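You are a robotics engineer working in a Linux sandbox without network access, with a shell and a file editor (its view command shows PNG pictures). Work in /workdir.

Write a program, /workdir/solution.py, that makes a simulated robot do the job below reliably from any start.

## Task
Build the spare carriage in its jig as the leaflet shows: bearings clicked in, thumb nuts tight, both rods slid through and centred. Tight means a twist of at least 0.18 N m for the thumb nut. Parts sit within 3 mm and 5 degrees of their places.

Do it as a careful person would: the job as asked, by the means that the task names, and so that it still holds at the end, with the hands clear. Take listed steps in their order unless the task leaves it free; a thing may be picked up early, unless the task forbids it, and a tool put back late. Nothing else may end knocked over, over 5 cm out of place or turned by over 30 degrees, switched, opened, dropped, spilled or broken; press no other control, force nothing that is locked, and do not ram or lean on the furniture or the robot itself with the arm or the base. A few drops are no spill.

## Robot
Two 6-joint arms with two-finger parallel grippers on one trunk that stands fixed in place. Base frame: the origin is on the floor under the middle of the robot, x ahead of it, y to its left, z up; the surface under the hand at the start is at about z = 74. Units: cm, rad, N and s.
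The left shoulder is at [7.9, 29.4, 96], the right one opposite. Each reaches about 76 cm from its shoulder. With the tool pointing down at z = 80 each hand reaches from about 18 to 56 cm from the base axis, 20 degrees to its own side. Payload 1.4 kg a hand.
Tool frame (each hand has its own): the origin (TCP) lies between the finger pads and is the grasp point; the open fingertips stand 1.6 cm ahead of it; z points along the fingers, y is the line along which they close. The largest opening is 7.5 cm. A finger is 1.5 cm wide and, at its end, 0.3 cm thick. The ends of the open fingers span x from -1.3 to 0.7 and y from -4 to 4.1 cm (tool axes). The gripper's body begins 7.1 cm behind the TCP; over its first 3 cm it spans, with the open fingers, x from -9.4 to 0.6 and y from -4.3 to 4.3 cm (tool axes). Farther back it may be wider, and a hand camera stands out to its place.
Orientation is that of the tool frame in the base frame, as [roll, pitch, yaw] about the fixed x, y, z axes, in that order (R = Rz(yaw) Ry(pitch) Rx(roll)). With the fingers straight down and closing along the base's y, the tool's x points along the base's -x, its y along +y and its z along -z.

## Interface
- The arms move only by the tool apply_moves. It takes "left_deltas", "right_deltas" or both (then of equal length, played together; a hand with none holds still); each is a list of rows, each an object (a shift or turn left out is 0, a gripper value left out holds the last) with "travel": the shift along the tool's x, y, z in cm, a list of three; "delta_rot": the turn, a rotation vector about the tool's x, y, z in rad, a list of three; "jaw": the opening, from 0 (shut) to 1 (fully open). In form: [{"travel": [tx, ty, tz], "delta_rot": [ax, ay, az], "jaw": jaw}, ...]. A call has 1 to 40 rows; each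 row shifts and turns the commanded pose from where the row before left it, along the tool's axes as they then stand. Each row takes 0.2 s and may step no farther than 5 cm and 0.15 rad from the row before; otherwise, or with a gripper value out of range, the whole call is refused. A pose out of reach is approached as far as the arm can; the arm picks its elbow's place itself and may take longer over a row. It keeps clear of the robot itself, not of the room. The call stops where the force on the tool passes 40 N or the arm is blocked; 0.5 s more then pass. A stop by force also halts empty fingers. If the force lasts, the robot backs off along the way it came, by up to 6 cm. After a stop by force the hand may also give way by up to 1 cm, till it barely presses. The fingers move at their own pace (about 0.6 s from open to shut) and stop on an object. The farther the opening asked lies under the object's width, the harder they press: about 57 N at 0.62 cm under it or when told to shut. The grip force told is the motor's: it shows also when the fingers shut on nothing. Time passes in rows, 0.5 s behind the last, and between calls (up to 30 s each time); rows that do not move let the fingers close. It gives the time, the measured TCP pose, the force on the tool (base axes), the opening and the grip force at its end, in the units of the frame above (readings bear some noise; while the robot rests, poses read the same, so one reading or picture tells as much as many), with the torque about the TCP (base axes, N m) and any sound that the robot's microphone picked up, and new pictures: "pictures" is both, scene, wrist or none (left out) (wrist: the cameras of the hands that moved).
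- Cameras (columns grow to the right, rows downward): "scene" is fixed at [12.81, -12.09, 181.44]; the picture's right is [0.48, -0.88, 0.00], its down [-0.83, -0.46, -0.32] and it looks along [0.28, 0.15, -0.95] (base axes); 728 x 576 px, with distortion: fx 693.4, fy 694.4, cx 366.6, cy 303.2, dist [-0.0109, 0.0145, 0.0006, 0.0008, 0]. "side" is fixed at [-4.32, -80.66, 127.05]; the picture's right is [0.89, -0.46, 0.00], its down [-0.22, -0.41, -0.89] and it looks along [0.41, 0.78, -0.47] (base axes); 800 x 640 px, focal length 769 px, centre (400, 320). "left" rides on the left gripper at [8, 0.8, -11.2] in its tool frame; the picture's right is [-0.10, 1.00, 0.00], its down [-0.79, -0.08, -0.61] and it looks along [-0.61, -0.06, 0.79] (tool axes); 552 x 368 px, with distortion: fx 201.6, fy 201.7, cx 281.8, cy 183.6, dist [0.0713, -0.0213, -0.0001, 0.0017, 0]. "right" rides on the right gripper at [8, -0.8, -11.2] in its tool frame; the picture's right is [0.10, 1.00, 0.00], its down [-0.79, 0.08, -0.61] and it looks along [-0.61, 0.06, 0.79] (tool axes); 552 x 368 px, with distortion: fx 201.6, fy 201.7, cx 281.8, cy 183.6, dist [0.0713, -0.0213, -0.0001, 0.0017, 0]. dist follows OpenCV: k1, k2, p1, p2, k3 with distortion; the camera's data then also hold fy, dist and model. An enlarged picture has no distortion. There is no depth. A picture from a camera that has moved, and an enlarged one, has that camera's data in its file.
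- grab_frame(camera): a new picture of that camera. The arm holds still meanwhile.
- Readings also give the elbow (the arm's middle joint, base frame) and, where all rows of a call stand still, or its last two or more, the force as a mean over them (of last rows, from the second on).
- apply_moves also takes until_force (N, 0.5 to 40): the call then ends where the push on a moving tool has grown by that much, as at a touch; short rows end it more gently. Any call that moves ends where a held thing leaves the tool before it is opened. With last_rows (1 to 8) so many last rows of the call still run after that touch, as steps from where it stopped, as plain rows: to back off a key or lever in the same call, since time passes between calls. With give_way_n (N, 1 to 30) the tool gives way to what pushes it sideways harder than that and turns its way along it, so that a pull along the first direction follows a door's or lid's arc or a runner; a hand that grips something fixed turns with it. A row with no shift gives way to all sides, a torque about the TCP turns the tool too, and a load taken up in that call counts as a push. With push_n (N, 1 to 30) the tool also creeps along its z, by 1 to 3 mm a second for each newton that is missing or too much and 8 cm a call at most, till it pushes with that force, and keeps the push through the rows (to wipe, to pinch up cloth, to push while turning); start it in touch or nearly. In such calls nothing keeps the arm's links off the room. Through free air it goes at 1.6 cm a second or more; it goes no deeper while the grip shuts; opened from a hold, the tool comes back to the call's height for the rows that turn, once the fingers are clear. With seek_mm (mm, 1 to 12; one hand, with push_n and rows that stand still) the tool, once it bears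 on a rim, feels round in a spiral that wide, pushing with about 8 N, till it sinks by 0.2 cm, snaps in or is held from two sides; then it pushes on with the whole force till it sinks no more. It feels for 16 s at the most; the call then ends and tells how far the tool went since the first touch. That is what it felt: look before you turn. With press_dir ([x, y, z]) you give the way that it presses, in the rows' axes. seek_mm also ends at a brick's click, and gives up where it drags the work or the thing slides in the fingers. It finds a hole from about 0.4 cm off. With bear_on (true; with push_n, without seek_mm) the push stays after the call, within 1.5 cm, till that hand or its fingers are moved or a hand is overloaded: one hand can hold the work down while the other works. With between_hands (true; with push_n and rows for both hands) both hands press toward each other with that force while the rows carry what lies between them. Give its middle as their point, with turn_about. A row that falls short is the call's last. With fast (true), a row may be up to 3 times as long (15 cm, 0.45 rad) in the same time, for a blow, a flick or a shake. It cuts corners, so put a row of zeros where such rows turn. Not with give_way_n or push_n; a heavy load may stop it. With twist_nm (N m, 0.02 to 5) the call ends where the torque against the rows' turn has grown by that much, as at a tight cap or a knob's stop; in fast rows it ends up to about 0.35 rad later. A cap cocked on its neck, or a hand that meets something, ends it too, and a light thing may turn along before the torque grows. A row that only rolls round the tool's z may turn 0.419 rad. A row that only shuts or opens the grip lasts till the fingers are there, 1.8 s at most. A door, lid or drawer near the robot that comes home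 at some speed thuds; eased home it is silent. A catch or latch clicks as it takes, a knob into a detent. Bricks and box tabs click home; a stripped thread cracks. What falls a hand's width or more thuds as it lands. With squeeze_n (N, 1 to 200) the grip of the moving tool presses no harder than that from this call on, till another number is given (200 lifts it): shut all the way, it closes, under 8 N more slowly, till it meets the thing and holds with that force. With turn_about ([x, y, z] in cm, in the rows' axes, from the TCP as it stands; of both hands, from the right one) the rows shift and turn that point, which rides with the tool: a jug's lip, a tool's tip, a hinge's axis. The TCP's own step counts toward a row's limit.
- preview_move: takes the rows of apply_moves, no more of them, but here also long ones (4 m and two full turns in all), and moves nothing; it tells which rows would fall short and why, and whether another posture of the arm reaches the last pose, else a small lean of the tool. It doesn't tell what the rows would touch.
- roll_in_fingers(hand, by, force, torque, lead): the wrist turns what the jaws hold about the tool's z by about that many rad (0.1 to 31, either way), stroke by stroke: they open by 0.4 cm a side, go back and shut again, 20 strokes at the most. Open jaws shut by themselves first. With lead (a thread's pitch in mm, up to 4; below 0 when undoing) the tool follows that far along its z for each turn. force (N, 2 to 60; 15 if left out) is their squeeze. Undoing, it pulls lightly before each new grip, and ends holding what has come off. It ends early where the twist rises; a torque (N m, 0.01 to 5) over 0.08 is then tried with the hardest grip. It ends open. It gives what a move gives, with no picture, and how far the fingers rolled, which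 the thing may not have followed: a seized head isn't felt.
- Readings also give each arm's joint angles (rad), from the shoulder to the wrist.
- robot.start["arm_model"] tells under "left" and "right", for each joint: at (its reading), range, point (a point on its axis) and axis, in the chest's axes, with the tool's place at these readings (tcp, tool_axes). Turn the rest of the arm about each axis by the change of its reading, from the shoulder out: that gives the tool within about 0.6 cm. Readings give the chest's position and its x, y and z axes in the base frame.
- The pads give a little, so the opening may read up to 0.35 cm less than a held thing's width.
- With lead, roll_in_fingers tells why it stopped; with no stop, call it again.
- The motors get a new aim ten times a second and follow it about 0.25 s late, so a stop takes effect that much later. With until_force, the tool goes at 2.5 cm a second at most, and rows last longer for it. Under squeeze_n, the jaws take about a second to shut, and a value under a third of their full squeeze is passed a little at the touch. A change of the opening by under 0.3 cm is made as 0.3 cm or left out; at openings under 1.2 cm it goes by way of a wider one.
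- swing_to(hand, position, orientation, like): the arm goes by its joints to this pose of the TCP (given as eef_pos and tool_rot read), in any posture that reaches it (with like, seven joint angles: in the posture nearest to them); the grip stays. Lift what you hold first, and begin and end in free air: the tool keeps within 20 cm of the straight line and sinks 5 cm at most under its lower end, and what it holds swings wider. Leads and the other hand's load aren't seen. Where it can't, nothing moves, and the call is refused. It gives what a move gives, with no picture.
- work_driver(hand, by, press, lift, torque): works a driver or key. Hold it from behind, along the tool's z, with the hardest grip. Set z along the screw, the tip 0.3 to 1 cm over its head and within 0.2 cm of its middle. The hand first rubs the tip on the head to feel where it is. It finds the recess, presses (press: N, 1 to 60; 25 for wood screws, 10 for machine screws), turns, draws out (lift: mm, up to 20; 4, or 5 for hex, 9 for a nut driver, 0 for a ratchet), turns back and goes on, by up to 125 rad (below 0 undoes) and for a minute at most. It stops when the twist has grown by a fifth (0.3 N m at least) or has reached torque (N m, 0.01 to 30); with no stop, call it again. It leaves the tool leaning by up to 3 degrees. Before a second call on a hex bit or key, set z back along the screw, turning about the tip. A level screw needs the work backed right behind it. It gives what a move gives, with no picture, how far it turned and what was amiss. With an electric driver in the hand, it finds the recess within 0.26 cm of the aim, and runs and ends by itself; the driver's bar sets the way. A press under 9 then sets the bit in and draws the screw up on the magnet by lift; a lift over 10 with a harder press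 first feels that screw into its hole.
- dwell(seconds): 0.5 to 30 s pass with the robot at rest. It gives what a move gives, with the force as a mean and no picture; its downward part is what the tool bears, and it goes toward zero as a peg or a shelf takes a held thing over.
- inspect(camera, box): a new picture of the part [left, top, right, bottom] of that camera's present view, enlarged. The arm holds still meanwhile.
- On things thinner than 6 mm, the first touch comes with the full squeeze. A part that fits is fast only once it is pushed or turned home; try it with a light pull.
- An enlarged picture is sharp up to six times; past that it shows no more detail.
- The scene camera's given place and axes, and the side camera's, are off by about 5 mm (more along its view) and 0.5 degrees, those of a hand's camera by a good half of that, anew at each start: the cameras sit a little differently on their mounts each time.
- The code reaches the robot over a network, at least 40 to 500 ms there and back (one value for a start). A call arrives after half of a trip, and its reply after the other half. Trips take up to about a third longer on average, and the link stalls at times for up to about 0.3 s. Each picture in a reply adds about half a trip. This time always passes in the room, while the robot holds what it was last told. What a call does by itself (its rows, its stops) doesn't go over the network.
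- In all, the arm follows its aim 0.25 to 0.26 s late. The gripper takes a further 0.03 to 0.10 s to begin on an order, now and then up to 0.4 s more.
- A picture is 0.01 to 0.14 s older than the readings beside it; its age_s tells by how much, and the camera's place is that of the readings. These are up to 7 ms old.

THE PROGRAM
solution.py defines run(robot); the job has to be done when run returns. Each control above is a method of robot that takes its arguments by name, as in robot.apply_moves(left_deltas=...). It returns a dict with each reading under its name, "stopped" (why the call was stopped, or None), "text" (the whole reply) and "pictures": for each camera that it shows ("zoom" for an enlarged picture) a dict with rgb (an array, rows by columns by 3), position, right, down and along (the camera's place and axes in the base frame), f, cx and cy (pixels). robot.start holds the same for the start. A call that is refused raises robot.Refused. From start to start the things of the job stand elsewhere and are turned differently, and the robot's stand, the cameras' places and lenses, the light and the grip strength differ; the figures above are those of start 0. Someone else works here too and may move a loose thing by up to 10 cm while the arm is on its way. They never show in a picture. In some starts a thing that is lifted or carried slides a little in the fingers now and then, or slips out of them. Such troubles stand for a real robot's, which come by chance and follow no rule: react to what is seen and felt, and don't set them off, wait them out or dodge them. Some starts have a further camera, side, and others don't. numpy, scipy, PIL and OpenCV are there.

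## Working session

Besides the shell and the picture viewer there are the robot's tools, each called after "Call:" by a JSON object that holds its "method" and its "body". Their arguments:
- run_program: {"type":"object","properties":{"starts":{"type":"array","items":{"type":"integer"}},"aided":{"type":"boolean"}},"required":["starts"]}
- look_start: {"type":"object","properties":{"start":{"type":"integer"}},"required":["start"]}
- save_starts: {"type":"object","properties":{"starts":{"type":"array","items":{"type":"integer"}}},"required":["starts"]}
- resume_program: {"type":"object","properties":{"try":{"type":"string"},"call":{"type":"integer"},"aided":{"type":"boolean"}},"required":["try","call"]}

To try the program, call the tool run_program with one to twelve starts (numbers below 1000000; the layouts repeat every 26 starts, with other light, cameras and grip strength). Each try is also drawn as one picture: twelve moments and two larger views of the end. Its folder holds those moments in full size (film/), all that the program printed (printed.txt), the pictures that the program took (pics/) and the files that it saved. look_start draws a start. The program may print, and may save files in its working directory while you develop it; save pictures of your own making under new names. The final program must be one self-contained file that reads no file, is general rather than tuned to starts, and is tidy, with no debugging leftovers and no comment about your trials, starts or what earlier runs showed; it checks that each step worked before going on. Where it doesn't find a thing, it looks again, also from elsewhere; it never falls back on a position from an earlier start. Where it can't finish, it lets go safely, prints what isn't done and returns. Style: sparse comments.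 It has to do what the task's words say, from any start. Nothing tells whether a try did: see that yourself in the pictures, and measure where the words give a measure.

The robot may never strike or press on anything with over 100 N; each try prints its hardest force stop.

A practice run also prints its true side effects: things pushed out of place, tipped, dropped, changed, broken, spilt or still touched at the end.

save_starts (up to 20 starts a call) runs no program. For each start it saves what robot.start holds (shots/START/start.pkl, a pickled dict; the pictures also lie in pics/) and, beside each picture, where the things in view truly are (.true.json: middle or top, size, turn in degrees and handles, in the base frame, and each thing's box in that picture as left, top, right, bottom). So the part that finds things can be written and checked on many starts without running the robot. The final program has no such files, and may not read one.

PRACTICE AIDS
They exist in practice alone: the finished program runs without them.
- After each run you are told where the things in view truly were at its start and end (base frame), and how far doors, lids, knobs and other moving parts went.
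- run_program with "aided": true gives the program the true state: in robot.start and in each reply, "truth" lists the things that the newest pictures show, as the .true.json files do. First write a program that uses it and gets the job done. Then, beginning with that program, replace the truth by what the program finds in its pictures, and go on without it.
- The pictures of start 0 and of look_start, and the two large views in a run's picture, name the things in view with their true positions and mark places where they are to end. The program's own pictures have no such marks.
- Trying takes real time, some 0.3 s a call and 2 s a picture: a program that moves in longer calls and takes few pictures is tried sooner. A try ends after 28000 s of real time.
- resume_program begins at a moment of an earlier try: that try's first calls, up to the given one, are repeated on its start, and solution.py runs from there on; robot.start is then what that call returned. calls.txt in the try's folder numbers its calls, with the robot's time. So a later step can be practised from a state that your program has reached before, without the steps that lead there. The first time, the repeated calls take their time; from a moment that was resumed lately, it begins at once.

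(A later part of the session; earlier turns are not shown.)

View /tmp/o.png

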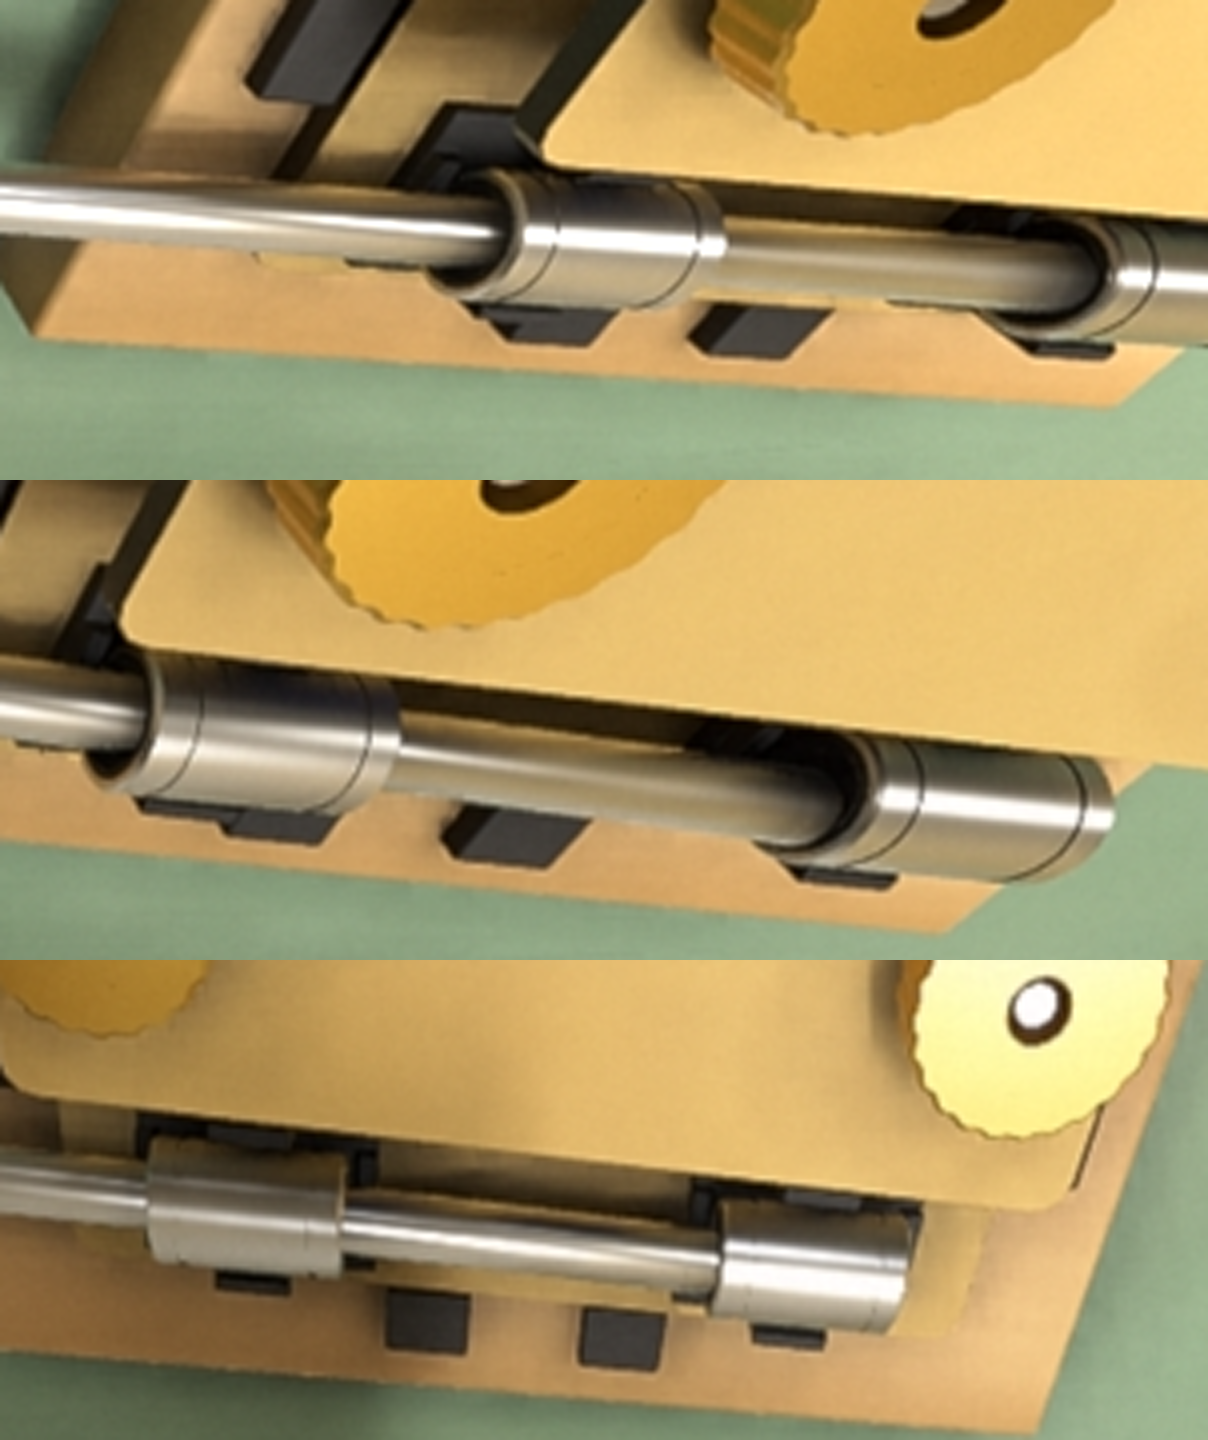

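```bash
cd /workdir; grep -v "travel\|sight\|  seen \|part " runs/017_start2012/log.txt | sed -n 1,330p | cut -c1-190
```

```text
    10 c9 jig 0.82 357
    82 c49 fixtures [('jig', 0.0, array([59.8 ,  6.34])), ('parts board', 0.89, array([61.25, 31.5 ])), ('cover rest', 0.84, array([43., 24.])), ('rod rest', 0.79, array([ 50.75, -21.75])), 
    82 c49 CHECKPOINT bearing call 49
    82 c49 plan bearing [57.67 24.76 75.55] [-0.9   0.43 -0.  ] left margin 1.00 merit 2.01 z [ 0.28  0.58 -0.77] y [-0.9   0.43  0.  ]
    95 c51 refit parts board [0.53 0.82] 254 own 0.84 253 [ 0.27  0.14 -0.13  0.23 -0.4  -2.63]
    95 c51 plan bearing [57.56 24.82 75.65] [-0.94  0.34 -0.09] left margin 1.00 merit 1.64 z [ 0.22  0.61 -0.77] y [-0.94  0.34  0.  ]
    99 c54 measure bearing 0.87 164 [-0.02 -0.21  0.14] [-0.89  0.45 -0.12]
   106 c58 at grip [-0.04  0.13  0.04]
   107 c59 shut 0.00 of 2.40
   110 c61 plan bearing [73.56 28.9  74.75] [-0.69  0.72  0.  ] left margin 1.00 merit 1.71 z [ 0.64  0.42 -0.64] y [-0.55  0.83  0.  ]
   113 c63 plan bearing [73.97 29.55 74.75] [-0.68  0.73 -0.  ] left margin 1.00 merit 1.64 z [ 0.64  0.42 -0.64] y [-0.55  0.84  0.  ]
   117 c66 measure bearing 0.89 165 [-0.49 -0.51 -0.16] [-0.69  0.72  0.02]
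   128 c73 at grip [-0.06 -0.02 -0.11]
   129 c74 shut 2.35 of 2.40
   131 c76 held bearing 0.72 121 9 [-0.18 -0.03  0.21 -0.03 -7.54 -1.36] w 2.35
   131 c76 CHECKPOINT held call 76
   135 c79 held bearing 0.88 144 1 [  0.22   0.03  -0.46  -2.02 -10.37  -0.26] w 2.35
   138 c82 held bearing 0.82 146 1 [ 0.01 -0.    0.03 -0.09 -2.52 -0.45] w 2.35
   138 c82 register 0.91 821 [-0.04 -0.03 -0.1 ] [ 0.09 -0.07 -0.04]
   138 c82 line up [ 0.35 -0.28  0.85]
   140 c85 held bearing 0.80 142 5 [-0.05 -0.01  0.06 -0.57  3.47 -0.5 ] w 2.35
   140 c85 register 0.86 899 [-0.01  0.03 -0.02] [-0.05 -0.04  0.03]
   140 c85 line up [0.04 0.   0.69]
   152 c93 on clip [-0.16  0.03 -0.37]
   156 c95 CHECKPOINT let go call 95
   156 c96 seen at bearing [0.89 0.75] 123 [ 0.08 -0.01  0.03  1.05 -5.    0.82]
   156 c96 click left 30.00 64.10
   164 c102 press 6  [-0.07  0.06  0.08] [3.5, -1.6, 10.1]
   166 c103 press 14  [0.02 0.02 0.38] [-0.7, -1.0, 16.7]
   168 c104    text left heard: snap
   168 c104 press 16 snap [0.03 0.02 0.46] [0.2, -0.7, 20.1]
   171 c106 CHECKPOINT bearing call 106
   171 c106 plan bearing [42.74 -2.14 74.75] [-0.9   0.44 -0.  ] right margin 1.00 merit 2.21 z [ 0.34  0.69 -0.64] y [-0.9   0.44  0.  ]
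   185 c111 measure bearing 0.84 199 [-0.42 -0.2   0.33] [-0.9   0.44  0.03]
   185 c111 plan bearing [42.32 -2.35 74.75] [-0.9   0.44  0.  ] right margin 1.00 merit 2.21 z [ 0.34  0.69 -0.64] y [-0.9   0.44  0.  ]
   190 c114 measure bearing 0.69 180 [-0.19 -0.16 -0.38] [-0.91  0.42  0.04]
   194 c116 at grip [ 0.02  0.04 -0.04]
   195 c117 shut 2.35 of 2.40
   197 c119 held bearing 0.81 135 4 [-0.26  0.01  0.01  0.16  1.25 -0.48] w 2.35
   197 c119 CHECKPOINT held call 119
   203 c122 held bearing 0.84 149 1 [-0.   -0.   -0.    0.69 -0.86  0.57] w 2.35
   206 c125 held bearing 0.79 134 1 [-0.12  0.02  0.19  0.09  3.32  0.41] w 2.35
   206 c125 register 0.79 1076 [ 0.06 -0.04 -0.12] [-0.04 -0.28 -0.19]
   206 c125 line up [-0.15 -0.15 -0.26]
   213 c129 on clip [-0.04 -0.02 -0.24]
   216 c131 CHECKPOINT let go call 131
   216 c132 seen at bearing [0.79 0.59] 71 [-0.02  0.09 -0.13  0.57 -0.05  1.26]
   216 c132 click left 40.00 66.75
   240 c142 press 6  [ 0.2  -0.12  0.23] [3.7, -2.6, 10.7]
   242 c143 press 14  [ 0.31 -0.12  0.55] [1.6, -3.8, 18.1]
   244 c144    text left heard: snap | stops so far: 1 | stopped in row 4 (left hand): the arm was blocked (hand on something outside); the commanded pose is now the measured one
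   246 c146    text left stops so far: 1
   248 c147    text left stops so far: 1
   248 c147 CHECKPOINT bearing call 147
   248 c147 plan bearing [50.77 29.43 74.75] [ 0.64  0.77 -0.  ] left margin 1.00 merit 2.50 z [ 0.2  -0.16 -0.97] y [0.64 0.77 0.  ]
   254 c148    text left stops so far: 1
   254 c149 refit parts board [1.] 116 own 1.00 116 [-0.03 -0.   -0.    0.   -0.   -0.33]
   254 c149 plan bearing [51.09 29.51 74.75] [0.68 0.73 0.  ] left margin 1.00 merit 2.45 z [ 0.19 -0.18 -0.97] y [0.68 0.73 0.  ]
   256 c150    text left stops so far: 1
   257 c151    text left stops so far: 1
   257 c152 measure bearing 0.92 142 [-0.21  0.17 -0.3 ] [ 0.63  0.77 -0.02]
   259 c153    text left stops so far: 1
   260 c154    text left stops so far: 1
   262 c155    text left stops so far: 1
   263 c156    text left stops so far: 1
   265 c157    text left stops so far: 1
   265 c157 at grip [-0.   -0.09  0.02]
   266 c158    text left stops so far: 1
   266 c158 shut 2.35 of 2.40
   268 c159    text left stops so far: 1
   268 c160 held bearing 0.80 127 1 [ 0.02  0.01 -0.15  0.75 -1.55 -0.4 ] w 2.35
   268 c160 CHECKPOINT held call 160
   272 c161    text left stops so far: 1
   272 c163 held bearing 0.90 143 1 [ 0.01  0.02 -0.01 -1.39 -2.37 -0.92] w 2.35
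   275 c164    text left stops so far: 1
   275 c166 held bearing 0.76 127 1 [ 0.05 -0.01 -0.07 -0.67 -5.53 -0.25] w 2.35
   275 c166 register 0.92 969 [ 0.02  0.01 -0.06] [-0.16 -0.09  0.06]
   275 c166 line up [-0.01  0.17 -0.25]
   277 c167    text left stops so far: 1
   279 c168    text left stops so far: 1
   280 c169    text left stops so far: 1
   281 c170    text left stops so far: 1
   283 c171    text left stops so far: 1
   283 c171 on clip [-0.07 -0.   -0.35]
   285 c172    text left stops so far: 1
   287 c173    text left stops so far: 1
   287 c173 CHECKPOINT let go call 173
   287 c174 seen at bearing [0.71 0.47] 104 [ 0.05 -0.02  0.1   0.45  0.13  0.76]
   287 c174 click left 15.00 56.64
   289 c175    text left stops so far: 1
   291 c177    text left stops so far: 1
   293 c178    text left stops so far: 1
   294 c179    text left stops so far: 1
   295 c180    text left stops so far: 1
   297 c181    text left stops so far: 1
   297 c181 press 6  [0.   0.01 0.06] [8.1, -3.5, 12.7]
   298 c182    text left stops so far: 1
   298 c182 press 14  [ 0.09 -0.03  0.28] [1.0, -0.8, 18.2]
   300 c183    text left heard: snap | stops so far: 1
   300 c183 press 16 snap [ 0.1  -0.04  0.33] [1.9, -1.7, 21.4]
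   302 c184    text left stops so far: 1
   304 c185    text left stops so far: 1
   304 c185 CHECKPOINT bearing call 185
   304 c185 plan bearing [57.54 24.62 75.68] [-0.89  0.45 -0.12] left margin 1.00 merit 1.75 z [ 0.34  0.68 -0.64] y [-0.89  0.45  0.  ]
   310 c186    text left stops so far: 1
   310 c187 refit parts board [0.89] 287 own 0.88 286 [ 0.07  0.07 -0.06  0.4  -0.43  0.25]
   310 c188 measure bearing 0.56 190 [0.18 0.61 0.34] [-0.88  0.47 -0.03]
   310 c189 refit parts board [0.64 0.66 0.87] 163 own 0.87 163 [ 0.37  0.79 -0.25 -0.21 -0.13 -0.15]
   310 c189 plan bearing [58.99 27.68 75.64] [-0.85  0.52 -0.08] left margin 1.00 merit 2.29 z [ 0.4   0.66 -0.64] y [-0.86  0.52  0.  ]
   315 c190    text left stops so far: 1
   315 c191 refit parts board [0.56 0.55 0.58 0.56 0.67 0.46] 254 own 0.67 256 [-0.11 -0.25 -0.13  0.15  0.15  0.15]
   315 c191 plan bearing [58.28 26.67 75.55] [-0.92  0.4   0.  ] left margin 1.00 merit 2.18 z [ 0.31  0.7  -0.64] y [-0.92  0.4   0.  ]
   318 c192    text left stops so far: 1
   319 c193    text left stops so far: 1
   319 c194 measure bearing 0.89 196 [-0.06 -0.26  0.06] [-0.91  0.4  -0.  ]
   321 c195    text left stops so far: 1
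   322 c196    text left stops so far: 1
   324 c197    text left stops so far: 1
   324 c197 at grip [ 0.05  0.02 -0.01]
   325 c198    text left stops so far: 1
   325 c198 shut 2.35 of 2.40
   328 c199    text left stops so far: 1
   328 c200 held bearing 0.75 151 9 [-0.05  0.02  0.02 -0.09 11.39 -0.2 ] w 2.35
   328 c200 CHECKPOINT held call 200
   334 c201    text left stops so far: 1
   334 c203 held bearing 0.89 125 1 [-0.01  0.    0.04 -0.9  -2.43 -0.67] w 2.35
   337 c204    text left stops so far: 1
   337 c206 held bearing 0.84 122 1 [-0.01 -0.    0.02 -0.18  0.88  0.08] w 2.35
   337 c206 register 0.85 1227 [-0.01 -0.01 -0.12] [ 0.02 -0.28 -0.06]
   337 c206 line up [ 0.17 -0.22 -0.04]
   340 c207    text left stops so far: 1
   341 c208    text left stops so far: 1
   342 c209    text left stops so far: 1
   343 c210    text left stops so far: 1
   345 c211    text left stops so far: 1
   346 c212    text left stops so far: 1
   347 c213    text left stops so far: 1
   349 c214    text left stops so far: 1
   349 c214 on clip [ 0.09 -0.06 -0.06]
   350 c215    text left stops so far: 1
   353 c216    text left stops so far: 1
   353 c216 CHECKPOINT let go call 216
   353 c217 seen at bearing [0.81 0.64] 105 [-0.01  0.04  0.04  0.76 -0.44  0.11]
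   353 c217 click left 25.00 59.63
   355 c218    text left stops so far: 1
   357 c220    text left stops so far: 1
   359 c221    text left stops so far: 1
   360 c222    text left stops so far: 1
   360 c222 press 6  [-0.05  0.01  0.05] [1.9, -2.8, 10.2]
   362 c223    text left stops so far: 1
   362 c223 press 14  [ 0.01 -0.02  0.26] [1.3, -3.4, 18.4]
   364 c224    text left heard: snap | stops so far: 1
   364 c224 press 16 snap [ 0.09 -0.07  0.49] [1.5, -3.0, 21.1]
   365 c225    text left stops so far: 1
   367 c226    text left stops so far: 1
   367 c226 CHECKPOINT idler call 226
   367 c226 plan idler [50.23 22.29 74.7 ] [-0.  0.  1.] left margin 1.00 merit 2.57 z [ 0.42 -0.07 -0.91] y [0.17 0.98 0.  ]
   371 c227    text left stops so far: 1
   371 c228 refit parts board [0.84] 81 own 0.84 81 [-0.34  0.27 -0.02 -0.   -0.01 -0.04]
   371 c228 refit cover [0.78 0.77 0.75 0.77 0.77 0.77] 147 own 1.00 114 [ 0.22  0.24 -0.    0.01 -0.01 -2.24]
   371 c228 plan idler [50.21 22.34 74.7 ] [0. 0. 1.] left margin 1.00 merit 2.58 z [ 0.42 -0.07 -0.91] y [0.17 0.98 0.  ]
   375 c229    text left stops so far: 1
   376 c230    text left stops so far: 1
   376 c231 measure idler 0.89 251 [-0.02 -0.05 -0.07] [-0. -0.  1.]
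   378 c232    text left stops so far: 1
   380 c233    text left stops so far: 1
   380 c233 at grip [-0.06  0.   -0.1 ]
   382 c234    text left stops so far: 1
   382 c234 shut 1.70 of 1.80
   384 c235    text left stops so far: 1
   384 c236 held idler 0.88 235 1 [-0.02  0.01  0.   -0.06 -0.2  -0.04] w 1.70
   384 c236 CHECKPOINT held call 236
   389 c237    text left stops so far: 1
   389 c239 held idler 0.85 235 1 [-0.   -0.    0.   -0.06 -0.02 -0.06] w 1.70
   392 c240    text left stops so far: 1
   392 c242 held idler 0.84 231 1 [ 0.   -0.   -0.    0.    0.04 -0.03] w 1.70
   392 c242 register 0.82 1437 [ 0.01 -0.01 -0.05] [-0.08 -0.34  0.04]
   392 c242 line up [0.09 0.02 0.06]
   394 c243    text left stops so far: 1
   396 c244    text left stops so far: 1
   397 c245    text left stops so far: 1
   398 c246    text left stops so far: 1
   399 c247    text left stops so far: 1
   399 c247 lined [ 0.05 -0.04  0.29]
   401 c248    text left stops so far: 1
   401 c248 entering (0, 0) [ 0.16 -0.08  1.4 ]
   402 c249    text left stops so far: 1
   402 c249 down [ 0.2  -0.06  0.06]
   404 c250    text left stops so far: 1
   407 c251    text left stops so far: 1
   407 c251 CHECKPOINT let go call 251
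   407 c252 seen at idler [0.87 0.07 0.34] 249 [-0.12  0.05  0.03 -0.12 -0.13 -0.49]
   407 c252 CHECKPOINT idler call 252
   407 c252 plan idler [46.61 -4.13 74.7 ] [-0. -0.  1.] left margin 1.00 merit 2.60 z [ 0.38 -0.32 -0.87] y [0.64 0.77 0.  ]
   412 c253    text left stops so far: 1
   412 c254 plan idler [46.72 -4.63 74.7 ] [ 0. -0.  1.] left margin 1.00 merit 2.61 z [ 0.38 -0.32 -0.87] y [0.64 0.77 0.  ]
   415 c255    text left stops so far: 1
   416 c256    text left stops so far: 1
   416 c257 measure idler 0.84 260 [-0.07 -0.04  0.19] [-0.    0.01  1.  ]
   418 c258    text left stops so far: 1
   419 c259    text left stops so far: 1
   420 c260    text left stops so far: 1
   421 c261    text left stops so far: 1
   423 c262    text left stops so far: 1
   424 c263    text left stops so far: 1
   424 c263 at grip [ 0.1  -0.01  0.19]
   426 c264    text left stops so far: 1
   426 c264 shut 1.67 of 1.80
   428 c265    text left stops so far: 1
   428 c266 held idler 0.89 227 1 [-0.01  0.01  0.    0.79 -0.46 -0.26] w 1.67
   428 c266 CHECKPOINT held call 266
   433 c267    text left stops so far: 1
   433 c269 held idler 0.89 225 1 [ 0.    0.   -0.    0.04 -0.01 -0.01] w 1.65
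   436 c270    text left stops so far: 1
   436 c272 held idler 0.77 224 1 [ 0.   -0.    0.    0.   -0.01 -0.05] w 1.65
   436 c272 register 0.83 1462 [ 0.06  0.01 -0.04] [-0.08 -0.03 -0.14]
   436 c272 line up [0.2  0.14 0.2 ]
   438 c273    text left stops so far: 1
   439 c274    text left stops so far: 1
   440 c275    text left stops so far: 1
   442 c276    text left stops so far: 1
   443 c277    text left stops so far: 1
   443 c277 lined [ 0.08 -0.1   0.41]
   445 c278    text left stops so far: 1
   445 c278 entering (0, 0) [-0.12  0.04  0.66]
   446 c279    text left stops so far: 1
   446 c279 down [-0.07  0.05 -0.02]
   448 c280    text left stops so far: 1
   450 c281    text left stops so far: 1
   450 c281 CHECKPOINT let go call 281
   450 c282 seen at idler [0.88 0.87 0.12] 244 [ 0.11 -0.02  0.11 -0.11 -0.17  0.12]
   450 c282 CHECKPOINT idler call 282
   450 c282 plan idler [51.26 38.58 74.7 ] [ 0. -0.  1.] left margin 1.00 merit 2.66 z [ 0.34  0.06 -0.94] y [-0.17  0.98  0.  ]
   456 c283    text left stops so far: 1
   456 c284 refit parts board [0.78 0.83] 111 own 0.83 111 [ 0.37 -0.    0.02  0.    0.01 -0.41]
   456 c284 plan idler [51.17 38.61 74.7 ] [-0.  0.  1.] left margin 1.00 merit 2.65 z [ 0.34  0.06 -0.94] y [-0.17  0.98  0.  ]
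   459 c285    text left stops so far: 1
   460 c286    text left stops so far: 1
   460 c287 measure idler 0.90 248 [-0.03 -0.03 -0.15] [-0.   -0.01  1.  ]
   462 c288    text left stops so far: 1
   463 c289    text left stops so far: 1
   465 c290    text left stops so far: 1
   465 c290 at grip [-0.04 -0.05 -0.03]
   467 c291    text left stops so far: 1
   467 c291 shut 1.70 of 1.80
   469 c292    text left stops so far: 1
   469 c293 held idler 0.82 228 1 [-0.02  0.02 -0.02 -0.2  -0.02  0.08] w 1.70
   469 c293 CHECKPOINT held call 293
   475 c294    text left stops so far: 1
   475 c296 held idler 0.79 228 1 [ 0.    0.   -0.   -0.08 -0.01 -0.14] w 1.70
   478 c297    text left stops so far: 1
   478 c299 held idler 0.71 227 1 [-0.   -0.    0.   -0.01 -0.04  0.  ] w 1.70
   478 c299 register 0.80 1477 [-0.02 -0.04 -0.09] [-0.21 -0.24  0.1 ]
   478 c299 line up [-0.24  0.02 -0.06]
   480 c300    text left stops so far: 1
   482 c301    text left stops so far: 1
   483 c302    text left stops so far: 1
   484 c303    text left stops so far: 1
   485 c304    text left stops so far: 1
   485 c304 lined [ 0.05 -0.01  0.08]
   487 c305    text left stops so far: 1
   487 c305 entering (0, 0) [-0.06 -0.    0.67]
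   489 c306    text left stops so far: 1
   489 c306 down [-0.06  0.01 -0.38]
   490 c307    text left stops so far: 1
   492 c308    text left stops so far: 1
   492 c308 CHECKPOINT let go call 308
   492 c309 seen at idler [0.93 0.92 0.24] 246 [ 0.05  0.02  0.02 -0.15 -0.22  0.78]
   492 c309 CHECKPOINT idler call 309
   502 c310    text left stops so far: 1
   506 c312    text left stops so far: 1
   509 c314    text left stops so far: 1
   509 c315 measure idler 0.88 251 [ 0.12 -0.03 -0.27] [ 0.   -0.01  1.  ]
   509 c315 rake idler [80.23 33.1  74.7 ] left [ 0.77 -0.21 -0.6 ] [ 0.27  0.96 -0.  ] [ 1.44 -0.4   0.61] [-5.78  1.61 -0.  ] spare 0.15
   512 c316    text left stops so far: 1
   514 c317    text left stops so far: 1
   515 c318    text left stops so far: 1
   516 c319    text left stops so far: 1
   518 c320    text left stops so far: 1
   518 c320   at [-0.21  0.02 -0.09]
   524 c322    text left stops so far: 1
   524 c322   end [-0.21  0.31 -0.25]
   526 c324    text left stops so far: 1
   528 c325    text left stops so far: 1
   528 c325 plan idler [74.45 34.71 74.7 ] [-0.  0.  1.] left margin 1.00 merit 2.31 z [ 0.77  0.   -0.64] y [0. 1. 0.]
   536 c326    text left stops so far: 1
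   536 c327 plan idler [75.21 34.51 74.7 ] [-0.  0.  1.] left margin 1.00 merit 2.24 z [ 0.77  0.   -0.64] y [0. 1. 0.]
   538 c328    text left stops so far: 1
   540 c329    text left stops so far: 1
   540 c330 measure idler 0.91 258 [ 0.02 -0.02  0.05] [-0.   -0.01  1.  ]
   541 c331    text left stops so far: 1
   543 c332    text left stops so far: 1
   544 c333    text left stops so far: 1
   544 c333 at grip [-0.06 -0.03 -0.18]
   547 c334    text left stops so far: 1
   547 c334 shut 1.62 of 1.80
   549 c335    text left stops so far: 1
   549 c336 held idler 0.92 239 1 [-0.05  0.02  0.01 -0.35 -0.11  0.62] w 1.62
   549 c336 CHECKPOINT held call 336
   554 c337    text left stops so far: 1
   554 c339 held idler 0.92 237 1 [ 0.    0.   -0.    0.09  0.07  0.07] w 1.62
   557 c340    text left stops so far: 1
   557 c342 held idler 0.91 237 1 [ 0.    0.   -0.    0.08 -0.02  0.07] w 1.62
   557 c342 register 0.78 1814 [ 0.01 -0.05 -0.02] [-0.12 -0.09  0.07]
   557 c342 line up [ 0.15 -0.21  0.24]
   559 c343    text left stops so far: 1
   560 c344    text left stops so far: 1
   561 c345    text left stops so far: 1
   562 c346    text left stops so far: 1
   564 c347    text left stops so far: 1
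   564 c347 lined [-0.04  0.03 -0.07]
   566 c348    text left stops so far: 1
   566 c348 entering (0, 0) [0.05 0.03 0.83]
   568 c349    text left stops so far: 1
   568 c349 down [ 0.07  0.04 -0.06]
   569 c350    text left stops so far: 1
   572 c351    text left stops so far: 1
   572 c351 CHECKPOINT let go call 351
   572 c352 seen at idler [0.85 0.14 0.31] 256 [-0.06 -0.01  0.04 -0.08 -0.11  0.13]
   572 c352 CHECKPOINT spacer call 352
   572 c352 plan spacer [71.14 15.44 75.  ] [-0. -0.  1.] left margin 1.00 merit 2.25 z [ 0.65 -0.24 -0.72] y [0.34 0.94 0.  ]
   577 c353    text left stops so far: 1
   577 c354 plan spacer [71.44 15.49 75.  ] [ 0. -0.  1.] left margin 1.00 merit 2.18 z [ 0.69 -0.25 -0.68] y [0.34 0.94 0.  ]
   580 c355    text left stops so far: 1
   581 c356    text left stops so far: 1
   581 c357 measure spacer 0.79 178 [-0.25  0.11  0.02] [ 0.07 -0.04  1.  ]
   582 c358    text left stops so far: 1
   584 c359    text left stops so far: 1
   586 c360    text left stops so far: 1
   587 c361    text left stops so far: 1
```

```bash
cd /workdir; cat exp/dbg0.py; cat > tools/lg.sh <<'E'
#!/bin/bash
# lg.sh RUN t0 t1 : the log without clutter
grep -v "travel\|  seen \|part \|text [a-z]* stops so far: [0-9]*$" runs/$1*/log.txt | awk -v a=${2:-0} -v b=${3:-99999} '$1>=a && $1<=b' | cut -c1-${4:-170}
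E
chmod +x tools/lg.sh; tools/lg.sh 017_start2012 587 1100 | grep -v "sight"
```

```text
import pickle,time,os
np.set_printoptions(precision=2,suppress=True,linewidth=220)
LOG=[];PICS=[];NOW=[0.0,0]
def note(*a):
    LOG.append('%6.0f c%d '%tuple(NOW)+' '.join('%.2f'%x if isinstance(x,float) else str(x) for x in a))
TR=[]
def trace(arm,n):
    r=arm.reply; NOW[0]=r["time"]
    TR.append(dict(t=r['time'],side=arm.side,n=n,q=arm.q.copy(),aim=arm.aim.copy(),way=arm.way.copy(),load=arm.load.copy(),drag=arm.drag.copy(),w=arm.width,g=r[arm.side+'_grasp_force'],F=r[arm.side+'_ft_force'],M=r[arm.side+'_moment'],p=arm.pose().p))
    extra=[l for l in r['text'].split('\n') if not l.startswith(('left_','right_','time','chest')) and 'joints allow' not in l]
    if extra: note('   text',arm.side,' | '.join(extra)[:260])
def keep(arm,pic):
    pic.n=len(PICS)
    PICS.append(dict(t=NOW[0],side=arm.side,rgb=pic.rgb.astype(np.uint8),f=pic.f,c=pic.c,pose=(pic.pose.R,pic.pose.p),links=pic.links,tint=pic.tint,width=arm.width,eye=(arm.eye.R,arm.eye.p),hold=(arm.hold.R,arm.hold.p),held=arm.held and arm.held.kind.name,fits=[]))
def snap(tag,fit,pics):
    for pic in pics:
        PICS[pic.n]['fits'].append(dict(tag=tag,pose=(fit.pose.R,fit.pose.p),support=fit.support,count=fit.count,
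            uv=[(o.pic.pixel(fit.pose(o.points)),fit.good[i:i+len(o.points)]) for o,i in zip(fit.outlines,np.cumsum([0]+[len(o.points) for o in fit.outlines])) if o.pic is pic] if fit.count else []))
def dump():
    open('log.txt','w').write('\n'.join(LOG)+'\n'); pickle.dump(dict(pics=PICS,trace=TR),open('log.pkl','wb'))
class Counted:
    def __init__(s,r): s.r=r; s.start=r.start; s.Refused=r.Refused
    def __getattr__(s,n):
        def f(*a,**k):
            NOW[1]+=1; return getattr(s.r,n)(*a,**k)
        return f
def plain(x,job):
    if isinstance(x,Pose): return ('Pose',x.R,x.p)
    if isinstance(x,Thing): return ('Thing',job.things.index(x))
    if isinstance(x,Arm): return ('Arm',x.side)
    if isinstance(x,Solid): return ('Solid',x.__dict__)
    return x
def unplain(x,job):
    if isinstance(x,tuple) and x and isinstance(x[0],str):
        if x[0]=='Pose': return Pose(x[1],x[2])
        if x[0]=='Thing': return job.things[x[1]]
        if x[0]=='Arm': return getattr(job,x[1])
        if x[0]=='Solid': s=Solid.__new__(Solid); s.__dict__.update(x[1]); return s
    return x
STATES={}
def checkpoint(job,tag,**k):
    note('CHECKPOINT',tag,'call',NOW[1])
    STATES[NOW[1]]=copy.deepcopy(dict(tag=tag,t=NOW[0],extra={a:plain(b,job) for a,b in k.items()},things=[(t.kind.name,t.pose.R,t.pose.p,t.merit,t.mounted) for t in job.things],
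        job={a:plain(b,job) for a,b in job.__dict__.items() if a not in('things','arms','left','right')},
        arms=[{a:plain(b,job) for a,b in arm.__dict__.items() if a not in('robot','kin','reply')}|{'base':arm.kin.base} for arm in job.arms]))
    STATES[NOW[1]]['arms']=[a|{'lens':{k:(v if k!='rgb' else np.zeros((368,552,0))) for k,v in a['lens'].items()}} for a in STATES[NOW[1]]['arms']]
    pickle.dump(STATES,open('states.pkl','wb'))
def restore(robot,S):
    job=Job.__new__(Job); K={k.name:k for k in globals().values() if isinstance(k,Kind)}; job.things=[]
    for n,R,p,m,mo in S['things']:
        t=Thing(K[n],Pose(R,p),m); t.mounted=mo; job.things.append(t)
    job.arms=job.right,job.left=Arm.__new__(Arm),Arm.__new__(Arm)
    for arm,d in zip(job.arms,S['arms']):
        arm.__dict__.update({a:unplain(b,job) for a,b in d.items()}); arm.robot=robot; arm.kin=Kinematics(arm.side,d['base'])
    job.failures=[]; job.__dict__.update({a:unplain(b,job) for a,b in S['job'].items()})
    return job,{a:unplain(b,job) for a,b in S['extra'].items()}
RESUME=None
def run(robot):
    import traceback
    robot=Counted(robot)
    try:
        if RESUME:
            job,extra=restore(robot,RESUME[1]); NOW[:]=RESUME[1]['t'],RESUME[0]
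        else: job,extra=Job(robot),{}
        main(job,extra)
    except Exception:
        note(traceback.format_exc()); print(traceback.format_exc().strip().split('\n')[-1],'at %.0f s'%NOW[0])
    finally: dump()
def main(job,extra):
    if not job.jig: job.survey()
    if RESUME:
        job.busy and job.busy.resume()
    for kind,pose in STEPS:
        place=job.jig@pose
        if not any(t.mounted and t.kind is kind and norm(t.pose.p-place.p)<1 for t in job.things):
            if 'thing' in extra:
                th=extra.pop('thing')
                if {BEARING: job.click, NUT: job.screw_down, ROD: job.centre}.get(kind, job.check)(th,place): th.pose,th.mounted=place,True; continue
            checkpoint(job,kind.name); job.mount(kind,place)
    checkpoint(job,'end'); job.park(job.busy); print('done at %.0f s'%NOW[0])
   587 c361 at grip [ 0.04  0.   -0.02]
   589 c362 shut 1.30 of 1.40
   591 c364 held spacer 0.75 104 1 [-0.02  0.01  0.14  0.54  1.64 -0.12] w 1.30
   591 c364 CHECKPOINT held call 364
   594 c367 held spacer 0.78 108 1 [ 0.01  0.02 -0.01  0.26 -0.07  0.46] w 1.30
   597 c370 held spacer 0.84 106 1 [ 0.01 -0.   -0.04  0.32 -0.84  0.54] w 1.30
   597 c370 register 0.81 1455 [ 0.04 -0.02 -0.02] [-0.13 -0.18 -0.15]
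   597 c370 line up [ 0.11 -0.07  0.14]
   604 c375 lined [ 0.11 -0.02  0.15]
   606 c376 entering (0, 0) [0.01 0.02 0.06]
   608 c379 held spacer 0.85 106 1 [ 0.    0.01 -0.   -0.55  0.13 -0.37] w 1.30
   608 c379 register 0.82 1550 [0.06 0.   0.04] [ 0.04 -0.1  -0.25]
   608 c379 line up [-0.12  0.09 -0.26]
   615 c384 lined [-0.05 -0.03 -0.02]
   617 c385 entering (0, 0) [-0.44  0.18 -0.01]
   619 c388 held spacer 0.86 107 1 [-0.   -0.   -0.    0.31  0.05  0.42] w 1.30
   619 c388 register 0.83 1499 [ 0.02 -0.03  0.02] [-0.06 -0.01 -0.04]
   619 c388 line up [ 0.01  0.08 -0.28]
   625 c392 lined [-0.04  0.03  0.05]
   627 c393 entering (0.13, 0) [-0.48  0.16  0.09]
   629 c396 held spacer 0.82 104 1 [-0.    0.    0.01 -0.33  0.31 -0.51] w 1.30
   629 c396 register 0.81 1446 [-0.14  0.03 -0.03] [-0.07  0.02  0.4 ]
   629 c396 line up [-0.38  0.14 -0.39]
   632 c399 held spacer 0.91 104 1 [-0.05 -0.01  0.07  0.1  -0.27 -0.02] w 1.30
   632 c399 register 0.80 1552 [-0.03  0.   -0.01] [0.04 0.04 0.03]
   632 c399 line up [ 0.04 -0.    0.57]
   639 c404 lined [-0.03 -0.05 -0.01]
   641 c405 entering (-0.13, 0) [-0.12  0.1   0.63]
   643 c406 down [-0.07  0.08 -0.07]
   648 c408 CHECKPOINT let go call 408
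   648 c409 seen at spacer [0.96 0.56 0.48] 164 [ 0.11 -0.05  0.05 -0.36 -0.99  0.03]
   648 c409 CHECKPOINT spacer call 409
   648 c409 plan spacer [43.43  7.9  75.06] [-0.06  0.08  1.  ] right margin 1.00 merit 2.36 z [ 0.32  0.38 -0.87] y [-0.77  0.64  0.  ]
   663 c413 plan spacer [43.45  8.03 75.  ] [0. 0. 1.] right margin 1.00 merit 2.25 z [ 0.32  0.38 -0.87] y [-0.77  0.64  0.  ]
   667 c416 measure spacer 0.91 171 [-0.14 -0.05  0.11] [-0.01 -0.01  1.  ]
   674 c421 at grip [-0.04  0.04  0.06]
   676 c422 shut 1.32 of 1.40
   678 c424 held spacer 0.83 103 1 [-0.03  0.02  0.02 -0.6  -0.91  0.14] w 1.32
   678 c424 CHECKPOINT held call 424
   682 c427 held spacer 0.77 110 1 [ 0.    0.01 -0.    1.13  0.21 -0.96] w 1.32
   685 c430 held spacer 0.80 110 1 [ 0.   -0.   -0.    0.38  0.17  0.33] w 1.32
   685 c430 register 0.71 2025 [0.1  0.05 0.01] [ 0.04 -0.42  0.37]
   685 c430 line up [0.9  0.19 1.25]
   688 c433 held spacer 0.71 110 1 [-0.02  0.01  0.03 -0.09 -0.3   0.52] w 1.32
   688 c433 register 0.74 1943 [-0.03 -0.06  0.03] [-0.11 -0.09  0.06]
   688 c433 line up [0.92 0.22 2.12]
   691 c436 held spacer 0.85 73 1 [ 0.02 -0.01 -0.02 -0.37  1.73 -0.22] w 1.32
   691 c436 register 0.45 2265 [-0.01 -0.    0.31] [-0.26  0.12  0.25]
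   691 c436 line up [-1.26 -0.65 -0.99]
   697 c440 lined [ 0.01 -0.04  0.01]
   700 c441 entering (0, 0) [0.01 0.07 0.38]
   702 c442 down [ 0.02  0.   -1.47]
   706 c444 CHECKPOINT let go call 444
   706 c445 seen at spacer [0.5  0.92 0.46] 142 [ 0.04 -0.09  0.46 -0.52  1.35 -0.17]
   706 c447 seen at spacer [0.95 0.94 0.48] 141 [ 0.03 -0.1   0.43 -0.55  1.39 -0.13]
   706 c447 NOT DONE spacer
   706 c447 plan spacer [59.87  1.45 77.73] [0.02 0.01 1.  ] left margin 1.00 merit 2.31 z [ 0.24 -0.65 -0.72] y [0.94 0.34 0.  ]
   723 c451 glimpse 0.32 1212 [ 0.1  -0.13  0.25]
   723 c452 measure spacer 0.88 164 [ 0.18 -0.02 -0.03] [0.03 0.03 1.  ]
   723 c452 plan spacer [60.05  1.43 77.3 ] [0. 0. 1.] left margin 1.00 merit 1.95 z [ 0.24 -0.65 -0.72] y [0.94 0.34 0.  ]
   728 c455 measure spacer 0.97 117 [ 0.   -0.03 -0.05] [0.02 0.03 1.  ]
   731 c457 at grip [0.06 0.03 0.02]
   733 c458 shut 1.30 of 1.40
   736 c460 held spacer 0.69 100 1 [ 0.05  0.01 -0.18  0.12  3.62 -0.07] w 1.27
   736 c460 CHECKPOINT held call 460
   739 c463 held spacer 0.95 95 1 [-0.07  0.01  0.08 -0.1  -3.53  0.55] w 1.27
   742 c466 held spacer 0.91 94 1 [-0.03 -0.    0.04  0.18 -0.03  0.04] w 1.27
   742 c466 register 0.83 1074 [ 0.03 -0.02 -0.  ] [-0.16  0.61 -0.35]
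   742 c466 line up [ 0.17 -0.17  0.47]
   748 c471 lined [0.01 0.03 0.02]
   751 c472 entering (0, 0) [ 0.08 -0.03  1.03]
   753 c473 down [0.11 0.   0.  ]
   757 c475 CHECKPOINT let go call 475
   757 c476 seen at spacer [0.97 0.51 0.36] 159 [ 0.05  0.03  0.05 -0.89 -0.38  0.09]
   757 c476 CHECKPOINT cover call 476
   757 c476 plan cover [43.22 24.24 75.65] [0. 0. 1.] right margin 1.00 merit 2.41 z [ 0.07  0.76 -0.64] y [-1.    0.09  0.  ]
   773 c480 refit cover [0.62 0.62 0.63 0.63 0.62 0.62] 404 own 0.88 270 [-0.2   0.28  0.19  0.41 -0.18 -0.3 ]
   773 c481 refit cover [0.54 0.54 0.54 0.55 0.54 0.55] 506 own 0.77 341 [ 0.   -0.01  0.19  0.4  -0.14  0.04]
   773 c481 plan cover [43.02 24.5  75.65] [0. 0. 1.] right margin 1.00 merit 2.40 z [ 0.07  0.76 -0.64] y [-1.   0.1  0. ]
   777 c484 refit cover [0.53 0.53 0.53 0.52 0.53 0.52] 602 own 0.75 417 [-0.11 -0.03 -0.03  0.44 -0.03  0.15]
   782 c487 at grip [ 0.04 -0.15 -0.07]
   784 c488 shut 4.89 of 5.00
   786 c490 held cover 0.98 346 1 [-0.19 -0.01  0.22  0.34 -0.49 -0.34] w 4.89
   786 c490 CHECKPOINT held call 490
   792 c493 held cover 0.97 349 1 [-0.01  0.    0.02  0.01  0.    0.01] w 4.89
   795 c496 held cover 0.74 362 1 [-0.23  0.04  0.05 -0.74 -1.69 -0.43] w 4.89
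   795 c496 register 0.21 1904 [-0.11 -0.03  0.05] [0.01 0.17 0.05]
   795 c496 line up [ 0.49 -0.45  0.96]
   797 c499 held cover 0.97 357 1 [ 0.16 -0.03 -0.09  0.77  0.84  0.48] w 4.89
   797 c499 register 0.20 1979 [ 0.06 -0.    0.03] [-0.01 -0.04 -0.06]
   797 c499 line up [ 0.52 -0.11  0.81]
   800 c502 held cover 0.96 358 1 [ 0.   -0.01 -0.   -0.11 -0.01 -0.07] w 4.89
   800 c502 register 0.21 2010 [ 0.08  0.12 -0.03] [-0.02  0.1  -0.11]
   800 c502 line up [0.2  0.04 0.04]
   807 c507 lined [ 0.02  0.06 -0.23]
   809 c508 entering (0, 0) [ 0.01 -0.42 -0.02]
   811 c511 held cover 0.92 357 1 [-0.04 -0.01  0.03 -0.02 -0.16 -0.01] w 4.89
   811 c511 register 0.20 1926 [ 0.03  0.17 -0.01] [ 0.   -0.06 -0.04]
   811 c511 line up [0.28 0.4  0.6 ]
   813 c514 held cover 0.94 359 1 [ 0.    0.   -0.   -0.01  0.   -0.01] w 4.89
   813 c514 register 0.20 2054 [-0.03  0.02  0.04] [ 0.01  0.1  -0.01]
   813 c514 line up [0.04 0.08 0.42]
   820 c519 lined [ 0.14 -0.03  0.2 ]
   822 c520 entering (0, 0) [-0.26 -0.17 -0.04]
   824 c523 held cover 0.95 362 1 [ 0.03  0.01 -0.04  0.04  0.02  0.04] w 4.89
   824 c523 register 0.19 2063 [-0.04 -0.04  0.08] [0.08 0.04 0.01]
   824 c523 line up [-0.29  0.21 -0.56]
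   826 c526 held cover 0.94 362 1 [ 0.01  0.   -0.01  0.01  0.02  0.01] w 4.89
   826 c526 register 0.21 2014 [-0.03  0.01  0.04] [ 0.14  0.24 -0.04]
   826 c526 line up [0.15 0.11 0.73]
   833 c531 lined [-0.12 -0.   -0.06]
   836 c532 entering (0.13, 0) [-0.65 -0.26 -0.02]
   837 c535 held cover 0.96 357 1 [-0.01 -0.    0.   -0.05 -0.07 -0.04] w 4.89
   837 c535 register 0.19 1965 [-0.02  0.03 -0.01] [-0.   -0.09  0.1 ]
   837 c535 line up [0.39 0.02 0.67]
   840 c538 held cover 0.95 362 1 [ 0.02  0.   -0.02  0.06  0.01  0.06] w 4.89
   840 c538 register 0.24 2010 [-0.13  0.12  0.03] [-0.06 -0.13  0.01]
   840 c538 line up [0.24 0.1  0.51]
   843 c540 lined [-0.   -0.03  0.05]
   846 c541 entering (-0.13, 0) [-0.31 -0.22 -0.02]
   847 c544 held cover 0.97 360 1 [ 0.   -0.    0.   -0.01  0.   -0.02] w 4.89
   847 c544 register 0.20 1919 [-0.12  0.08  0.05] [-0.02 -0.12  0.12]
   847 c544 line up [-0.49  0.04 -0.86]
   850 c547 held cover 0.93 358 1 [-0.03 -0.01  0.03 -0.09 -0.09 -0.05] w 4.89
   850 c547 register 0.19 1992 [-0.02 -0.01  0.06] [ 0.06  0.13 -0.11]
   850 c547 line up [ 0.03 -0.17  0.87]
   857 c552 lined [-0.19 -0.03 -0.41]
   860 c553 entering (0, 0.12) [-0.07 -0.13  0.04]
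   862 c556 held cover 0.95 361 1 [ 0.    0.   -0.    0.05  0.02  0.05] w 4.89
   862 c556 register 0.18 1949 [-0.04  0.28 -0.05] [ 0.01 -0.13  0.05]
   862 c556 line up [ 0.09  0.03 -0.01]
   869 c561 lined [0.22 0.04 0.26]
   871 c562 entering (0, -0.12) [-0.08 -0.21 -0.08]
   872 c565 held cover 0.98 363 1 [ 0.04  0.01 -0.05  0.07  0.05  0.06] w 4.89
   872 c565 register 0.21 1896 [-0.12 -0.06  0.11] [-0.03 -0.06  0.05]
   872 c565 line up [-0.67 -0.11 -1.12]
   875 c568 held cover 0.97 362 1 [-0.   -0.    0.   -0.02  0.01 -0.03] w 4.89
   875 c568 register 0.21 2006 [-0.06 -0.11  0.07] [-0.1   0.24 -0.08]
   875 c568 line up [ 0.11 -0.01  0.82]
   883 c573 lined [0.08 0.   0.21]
   885 c574 entering (0.26, 0) [ 0.05 -0.09 -0.08]
   886 c577 held cover 0.97 365 1 [-0.01  0.   -0.03 -0.   -0.3   0.02] w 4.89
   886 c577 register 0.19 1987 [ 0.   -0.11  0.11] [ 0.18  0.18 -0.04]
   886 c577 line up [ 0.02 -0.27 -0.78]
   894 c582 lined [0.01 0.03 0.18]
   896 c583 entering (-0.26, 0) [-0.17 -0.13 -0.08]
   897 c584 stage [40.72 -0.78 76.13] [0.05 0.06 1.  ]
   911 c590 plan cover [45.04  3.66 74.25] [ 0. -0.  1.] left margin 1.00 merit 1.83 z [ 0.54  0.54 -0.64] y [-0.71  0.71  0.  ]
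   925 c594 refit cover [0.93] 227 own 0.93 226 [-0.15 -0.78  0.08 -0.24  0.08 -0.05]
   925 c595 refit cover [0.91] 291 own 0.92 290 [-0.01  0.    0.09 -0.2   0.1   0.01]
   925 c595 plan cover [44.89  2.89 74.25] [ 0. -0.  1.] left margin 1.00 merit 1.83 z [ 0.54  0.54 -0.64] y [-0.71  0.71  0.  ]
   931 c598 refit cover [0.91] 410 own 0.91 411 [ 0.08  0.11 -0.05 -0.4  -0.14 -0.12]
   940 c605 at grip [ 0.14 -0.14 -0.06]
   941 c606 shut 4.89 of 5.00
   944 c608 held cover 0.91 391 1 [-0.04  0.01 -0.02  0.09  0.28 -0.75] w 4.89
   944 c608 CHECKPOINT held call 608
   954 c612 held cover 0.94 392 1 [ 0.01 -0.   -0.    0.02  0.03 -0.01] w 4.89
   957 c615 held cover 0.71 399 1 [ 0.06 -0.01 -0.11 -0.2   0.07  0.07] w 4.89
   957 c615 register 0.67 1632 [-0.01 -0.02  0.05] [-0.47  0.15  0.04]
   957 c615 line up [ 0.53 -0.33  0.6 ]
   960 c618 held cover 0.72 391 1 [ 0.   -0.   -0.   -0.01  0.    0.01] w 4.89
   960 c618 register 0.70 1636 [ 0.02 -0.02  0.03] [-0.17  0.05  0.03]
   960 c618 line up [-0.13  0.04  0.81]
   967 c623 lined [ 0.09 -0.03 -0.  ]
   969 c624 entering (0, 0) [ 0.09 -0.04  1.09]
   970 c625 down [-0.05 -0.03 -0.07]
   974 c627 CHECKPOINT let go call 627
   974 c628 seen at cover [0.87 0.21 0.12] 284 [ 0.04 -0.06 -0.05 -0.11  0.47  0.01]
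   974 c628 CHECKPOINT nut call 628
   974 c628 plan nut [45.6  10.9  74.91] [-0.14 -0.16  0.98] left margin 1.00 merit 2.43 z [-0.17 -0.3  -0.94] y [ 0.87 -0.5   0.  ]
   980 c630 plan nut [46.43 11.91 74.65] [-0. -0.  1.] left margin 1.00 merit 2.55 z [-0.21 -0.37 -0.91] y [ 0.87 -0.5   0.  ]
   984 c633 measure nut 0.00 100 [-0.  0.  0.] [0. 0. 1.]
   987 c634 plan nut [46.95 36.81 75.18] [0.07 0.46 0.88] left margin 1.00 merit 2.65 z [ 0.  0. -1.] y [-0.99  0.15  0.  ]
   998 c637 plan nut [46.91 37.25 74.65] [-0. -0.  1.] left margin 1.00 merit 2.31 z [ 0.07  0.42 -0.91] y [-0.98  0.17  0.  ]
  1002 c639 plan nut [46.81 37.18 74.65] [-0. -0.  1.] left margin 1.00 merit 2.66 z [ 0.07  0.42 -0.91] y [-0.98  0.17  0.  ]
  1006 c642 measure nut 0.99 107 [ 0.04 -0.03 -0.13] [0. 0. 1.]
  1010 c645 at grip [-0.07  0.11  0.03]
  1012 c646 shut 2.48 of 2.60
  1014 c648 held nut 0.94 89 1 [-0.11  0.01  0.07  0.83 -0.89 -0.55] w 2.48
  1014 c648 CHECKPOINT held call 648
  1020 c651 held nut 0.92 89 1 [-0.02 -0.    0.04 -0.09 -0.35 -0.27] w 2.48
  1023 c654 held nut 0.92 89 1 [ 0.    0.   -0.   -0.09  0.27 -0.06] w 2.48
  1023 c654 register 0.67 1138 [-0.02 -0.    0.  ] [0.07 0.1  0.13]
  1023 c654 line up [-0.02 -0.07  0.51]
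  1030 c659 lined [-0.03  0.04 -0.02]
  1032 c660 entering (0, 0) [-0.06  0.02  0.42]
  1035 c661 turn -0.90 False did [-0.02  0.   -0.89] at [-0.17 -0.03 -0.38] [-0.16, 0.03, 0.15] 2.48
  1041 c664 CHECKPOINT let go call 664
  1041 c664 strokes left 40.00 50.67 -89.33
  1049 c668 seen at nut [0.93 0.93 0.29] 107 [-0.04 -0.1   0.57  1.18  0.8  -1.51]
  1056 c672 regrip [ 0.02  0.02 -0.27] 2.46
  1063 c673 turn -2.45 False did [-0.01  0.01 -2.44] at [-0.08  0.14 -0.35] [0.05, 0.04, 0.09] 2.46
  1073 c677 seen at nut [0.85 0.22 0.85] 106 [-0.22 -0.09  0.47  1.39  0.35 -1.12]
  1076 c679 regrip [ 0.07 -0.04 -0.05] 2.48
  1084 c680 turn -2.45 False did [-0.02  0.01 -2.44] at [-0.29 -0.09 -0.19] [0.01, 0.15, 0.07] 2.48
  1094 c684 seen at nut [0.83 0.3  0.94] 88 [-0.24 -0.06  0.41  1.95  0.04  0.04]
  1098 c686 regrip [-0.09 -0.09  0.  ] 2.43
```

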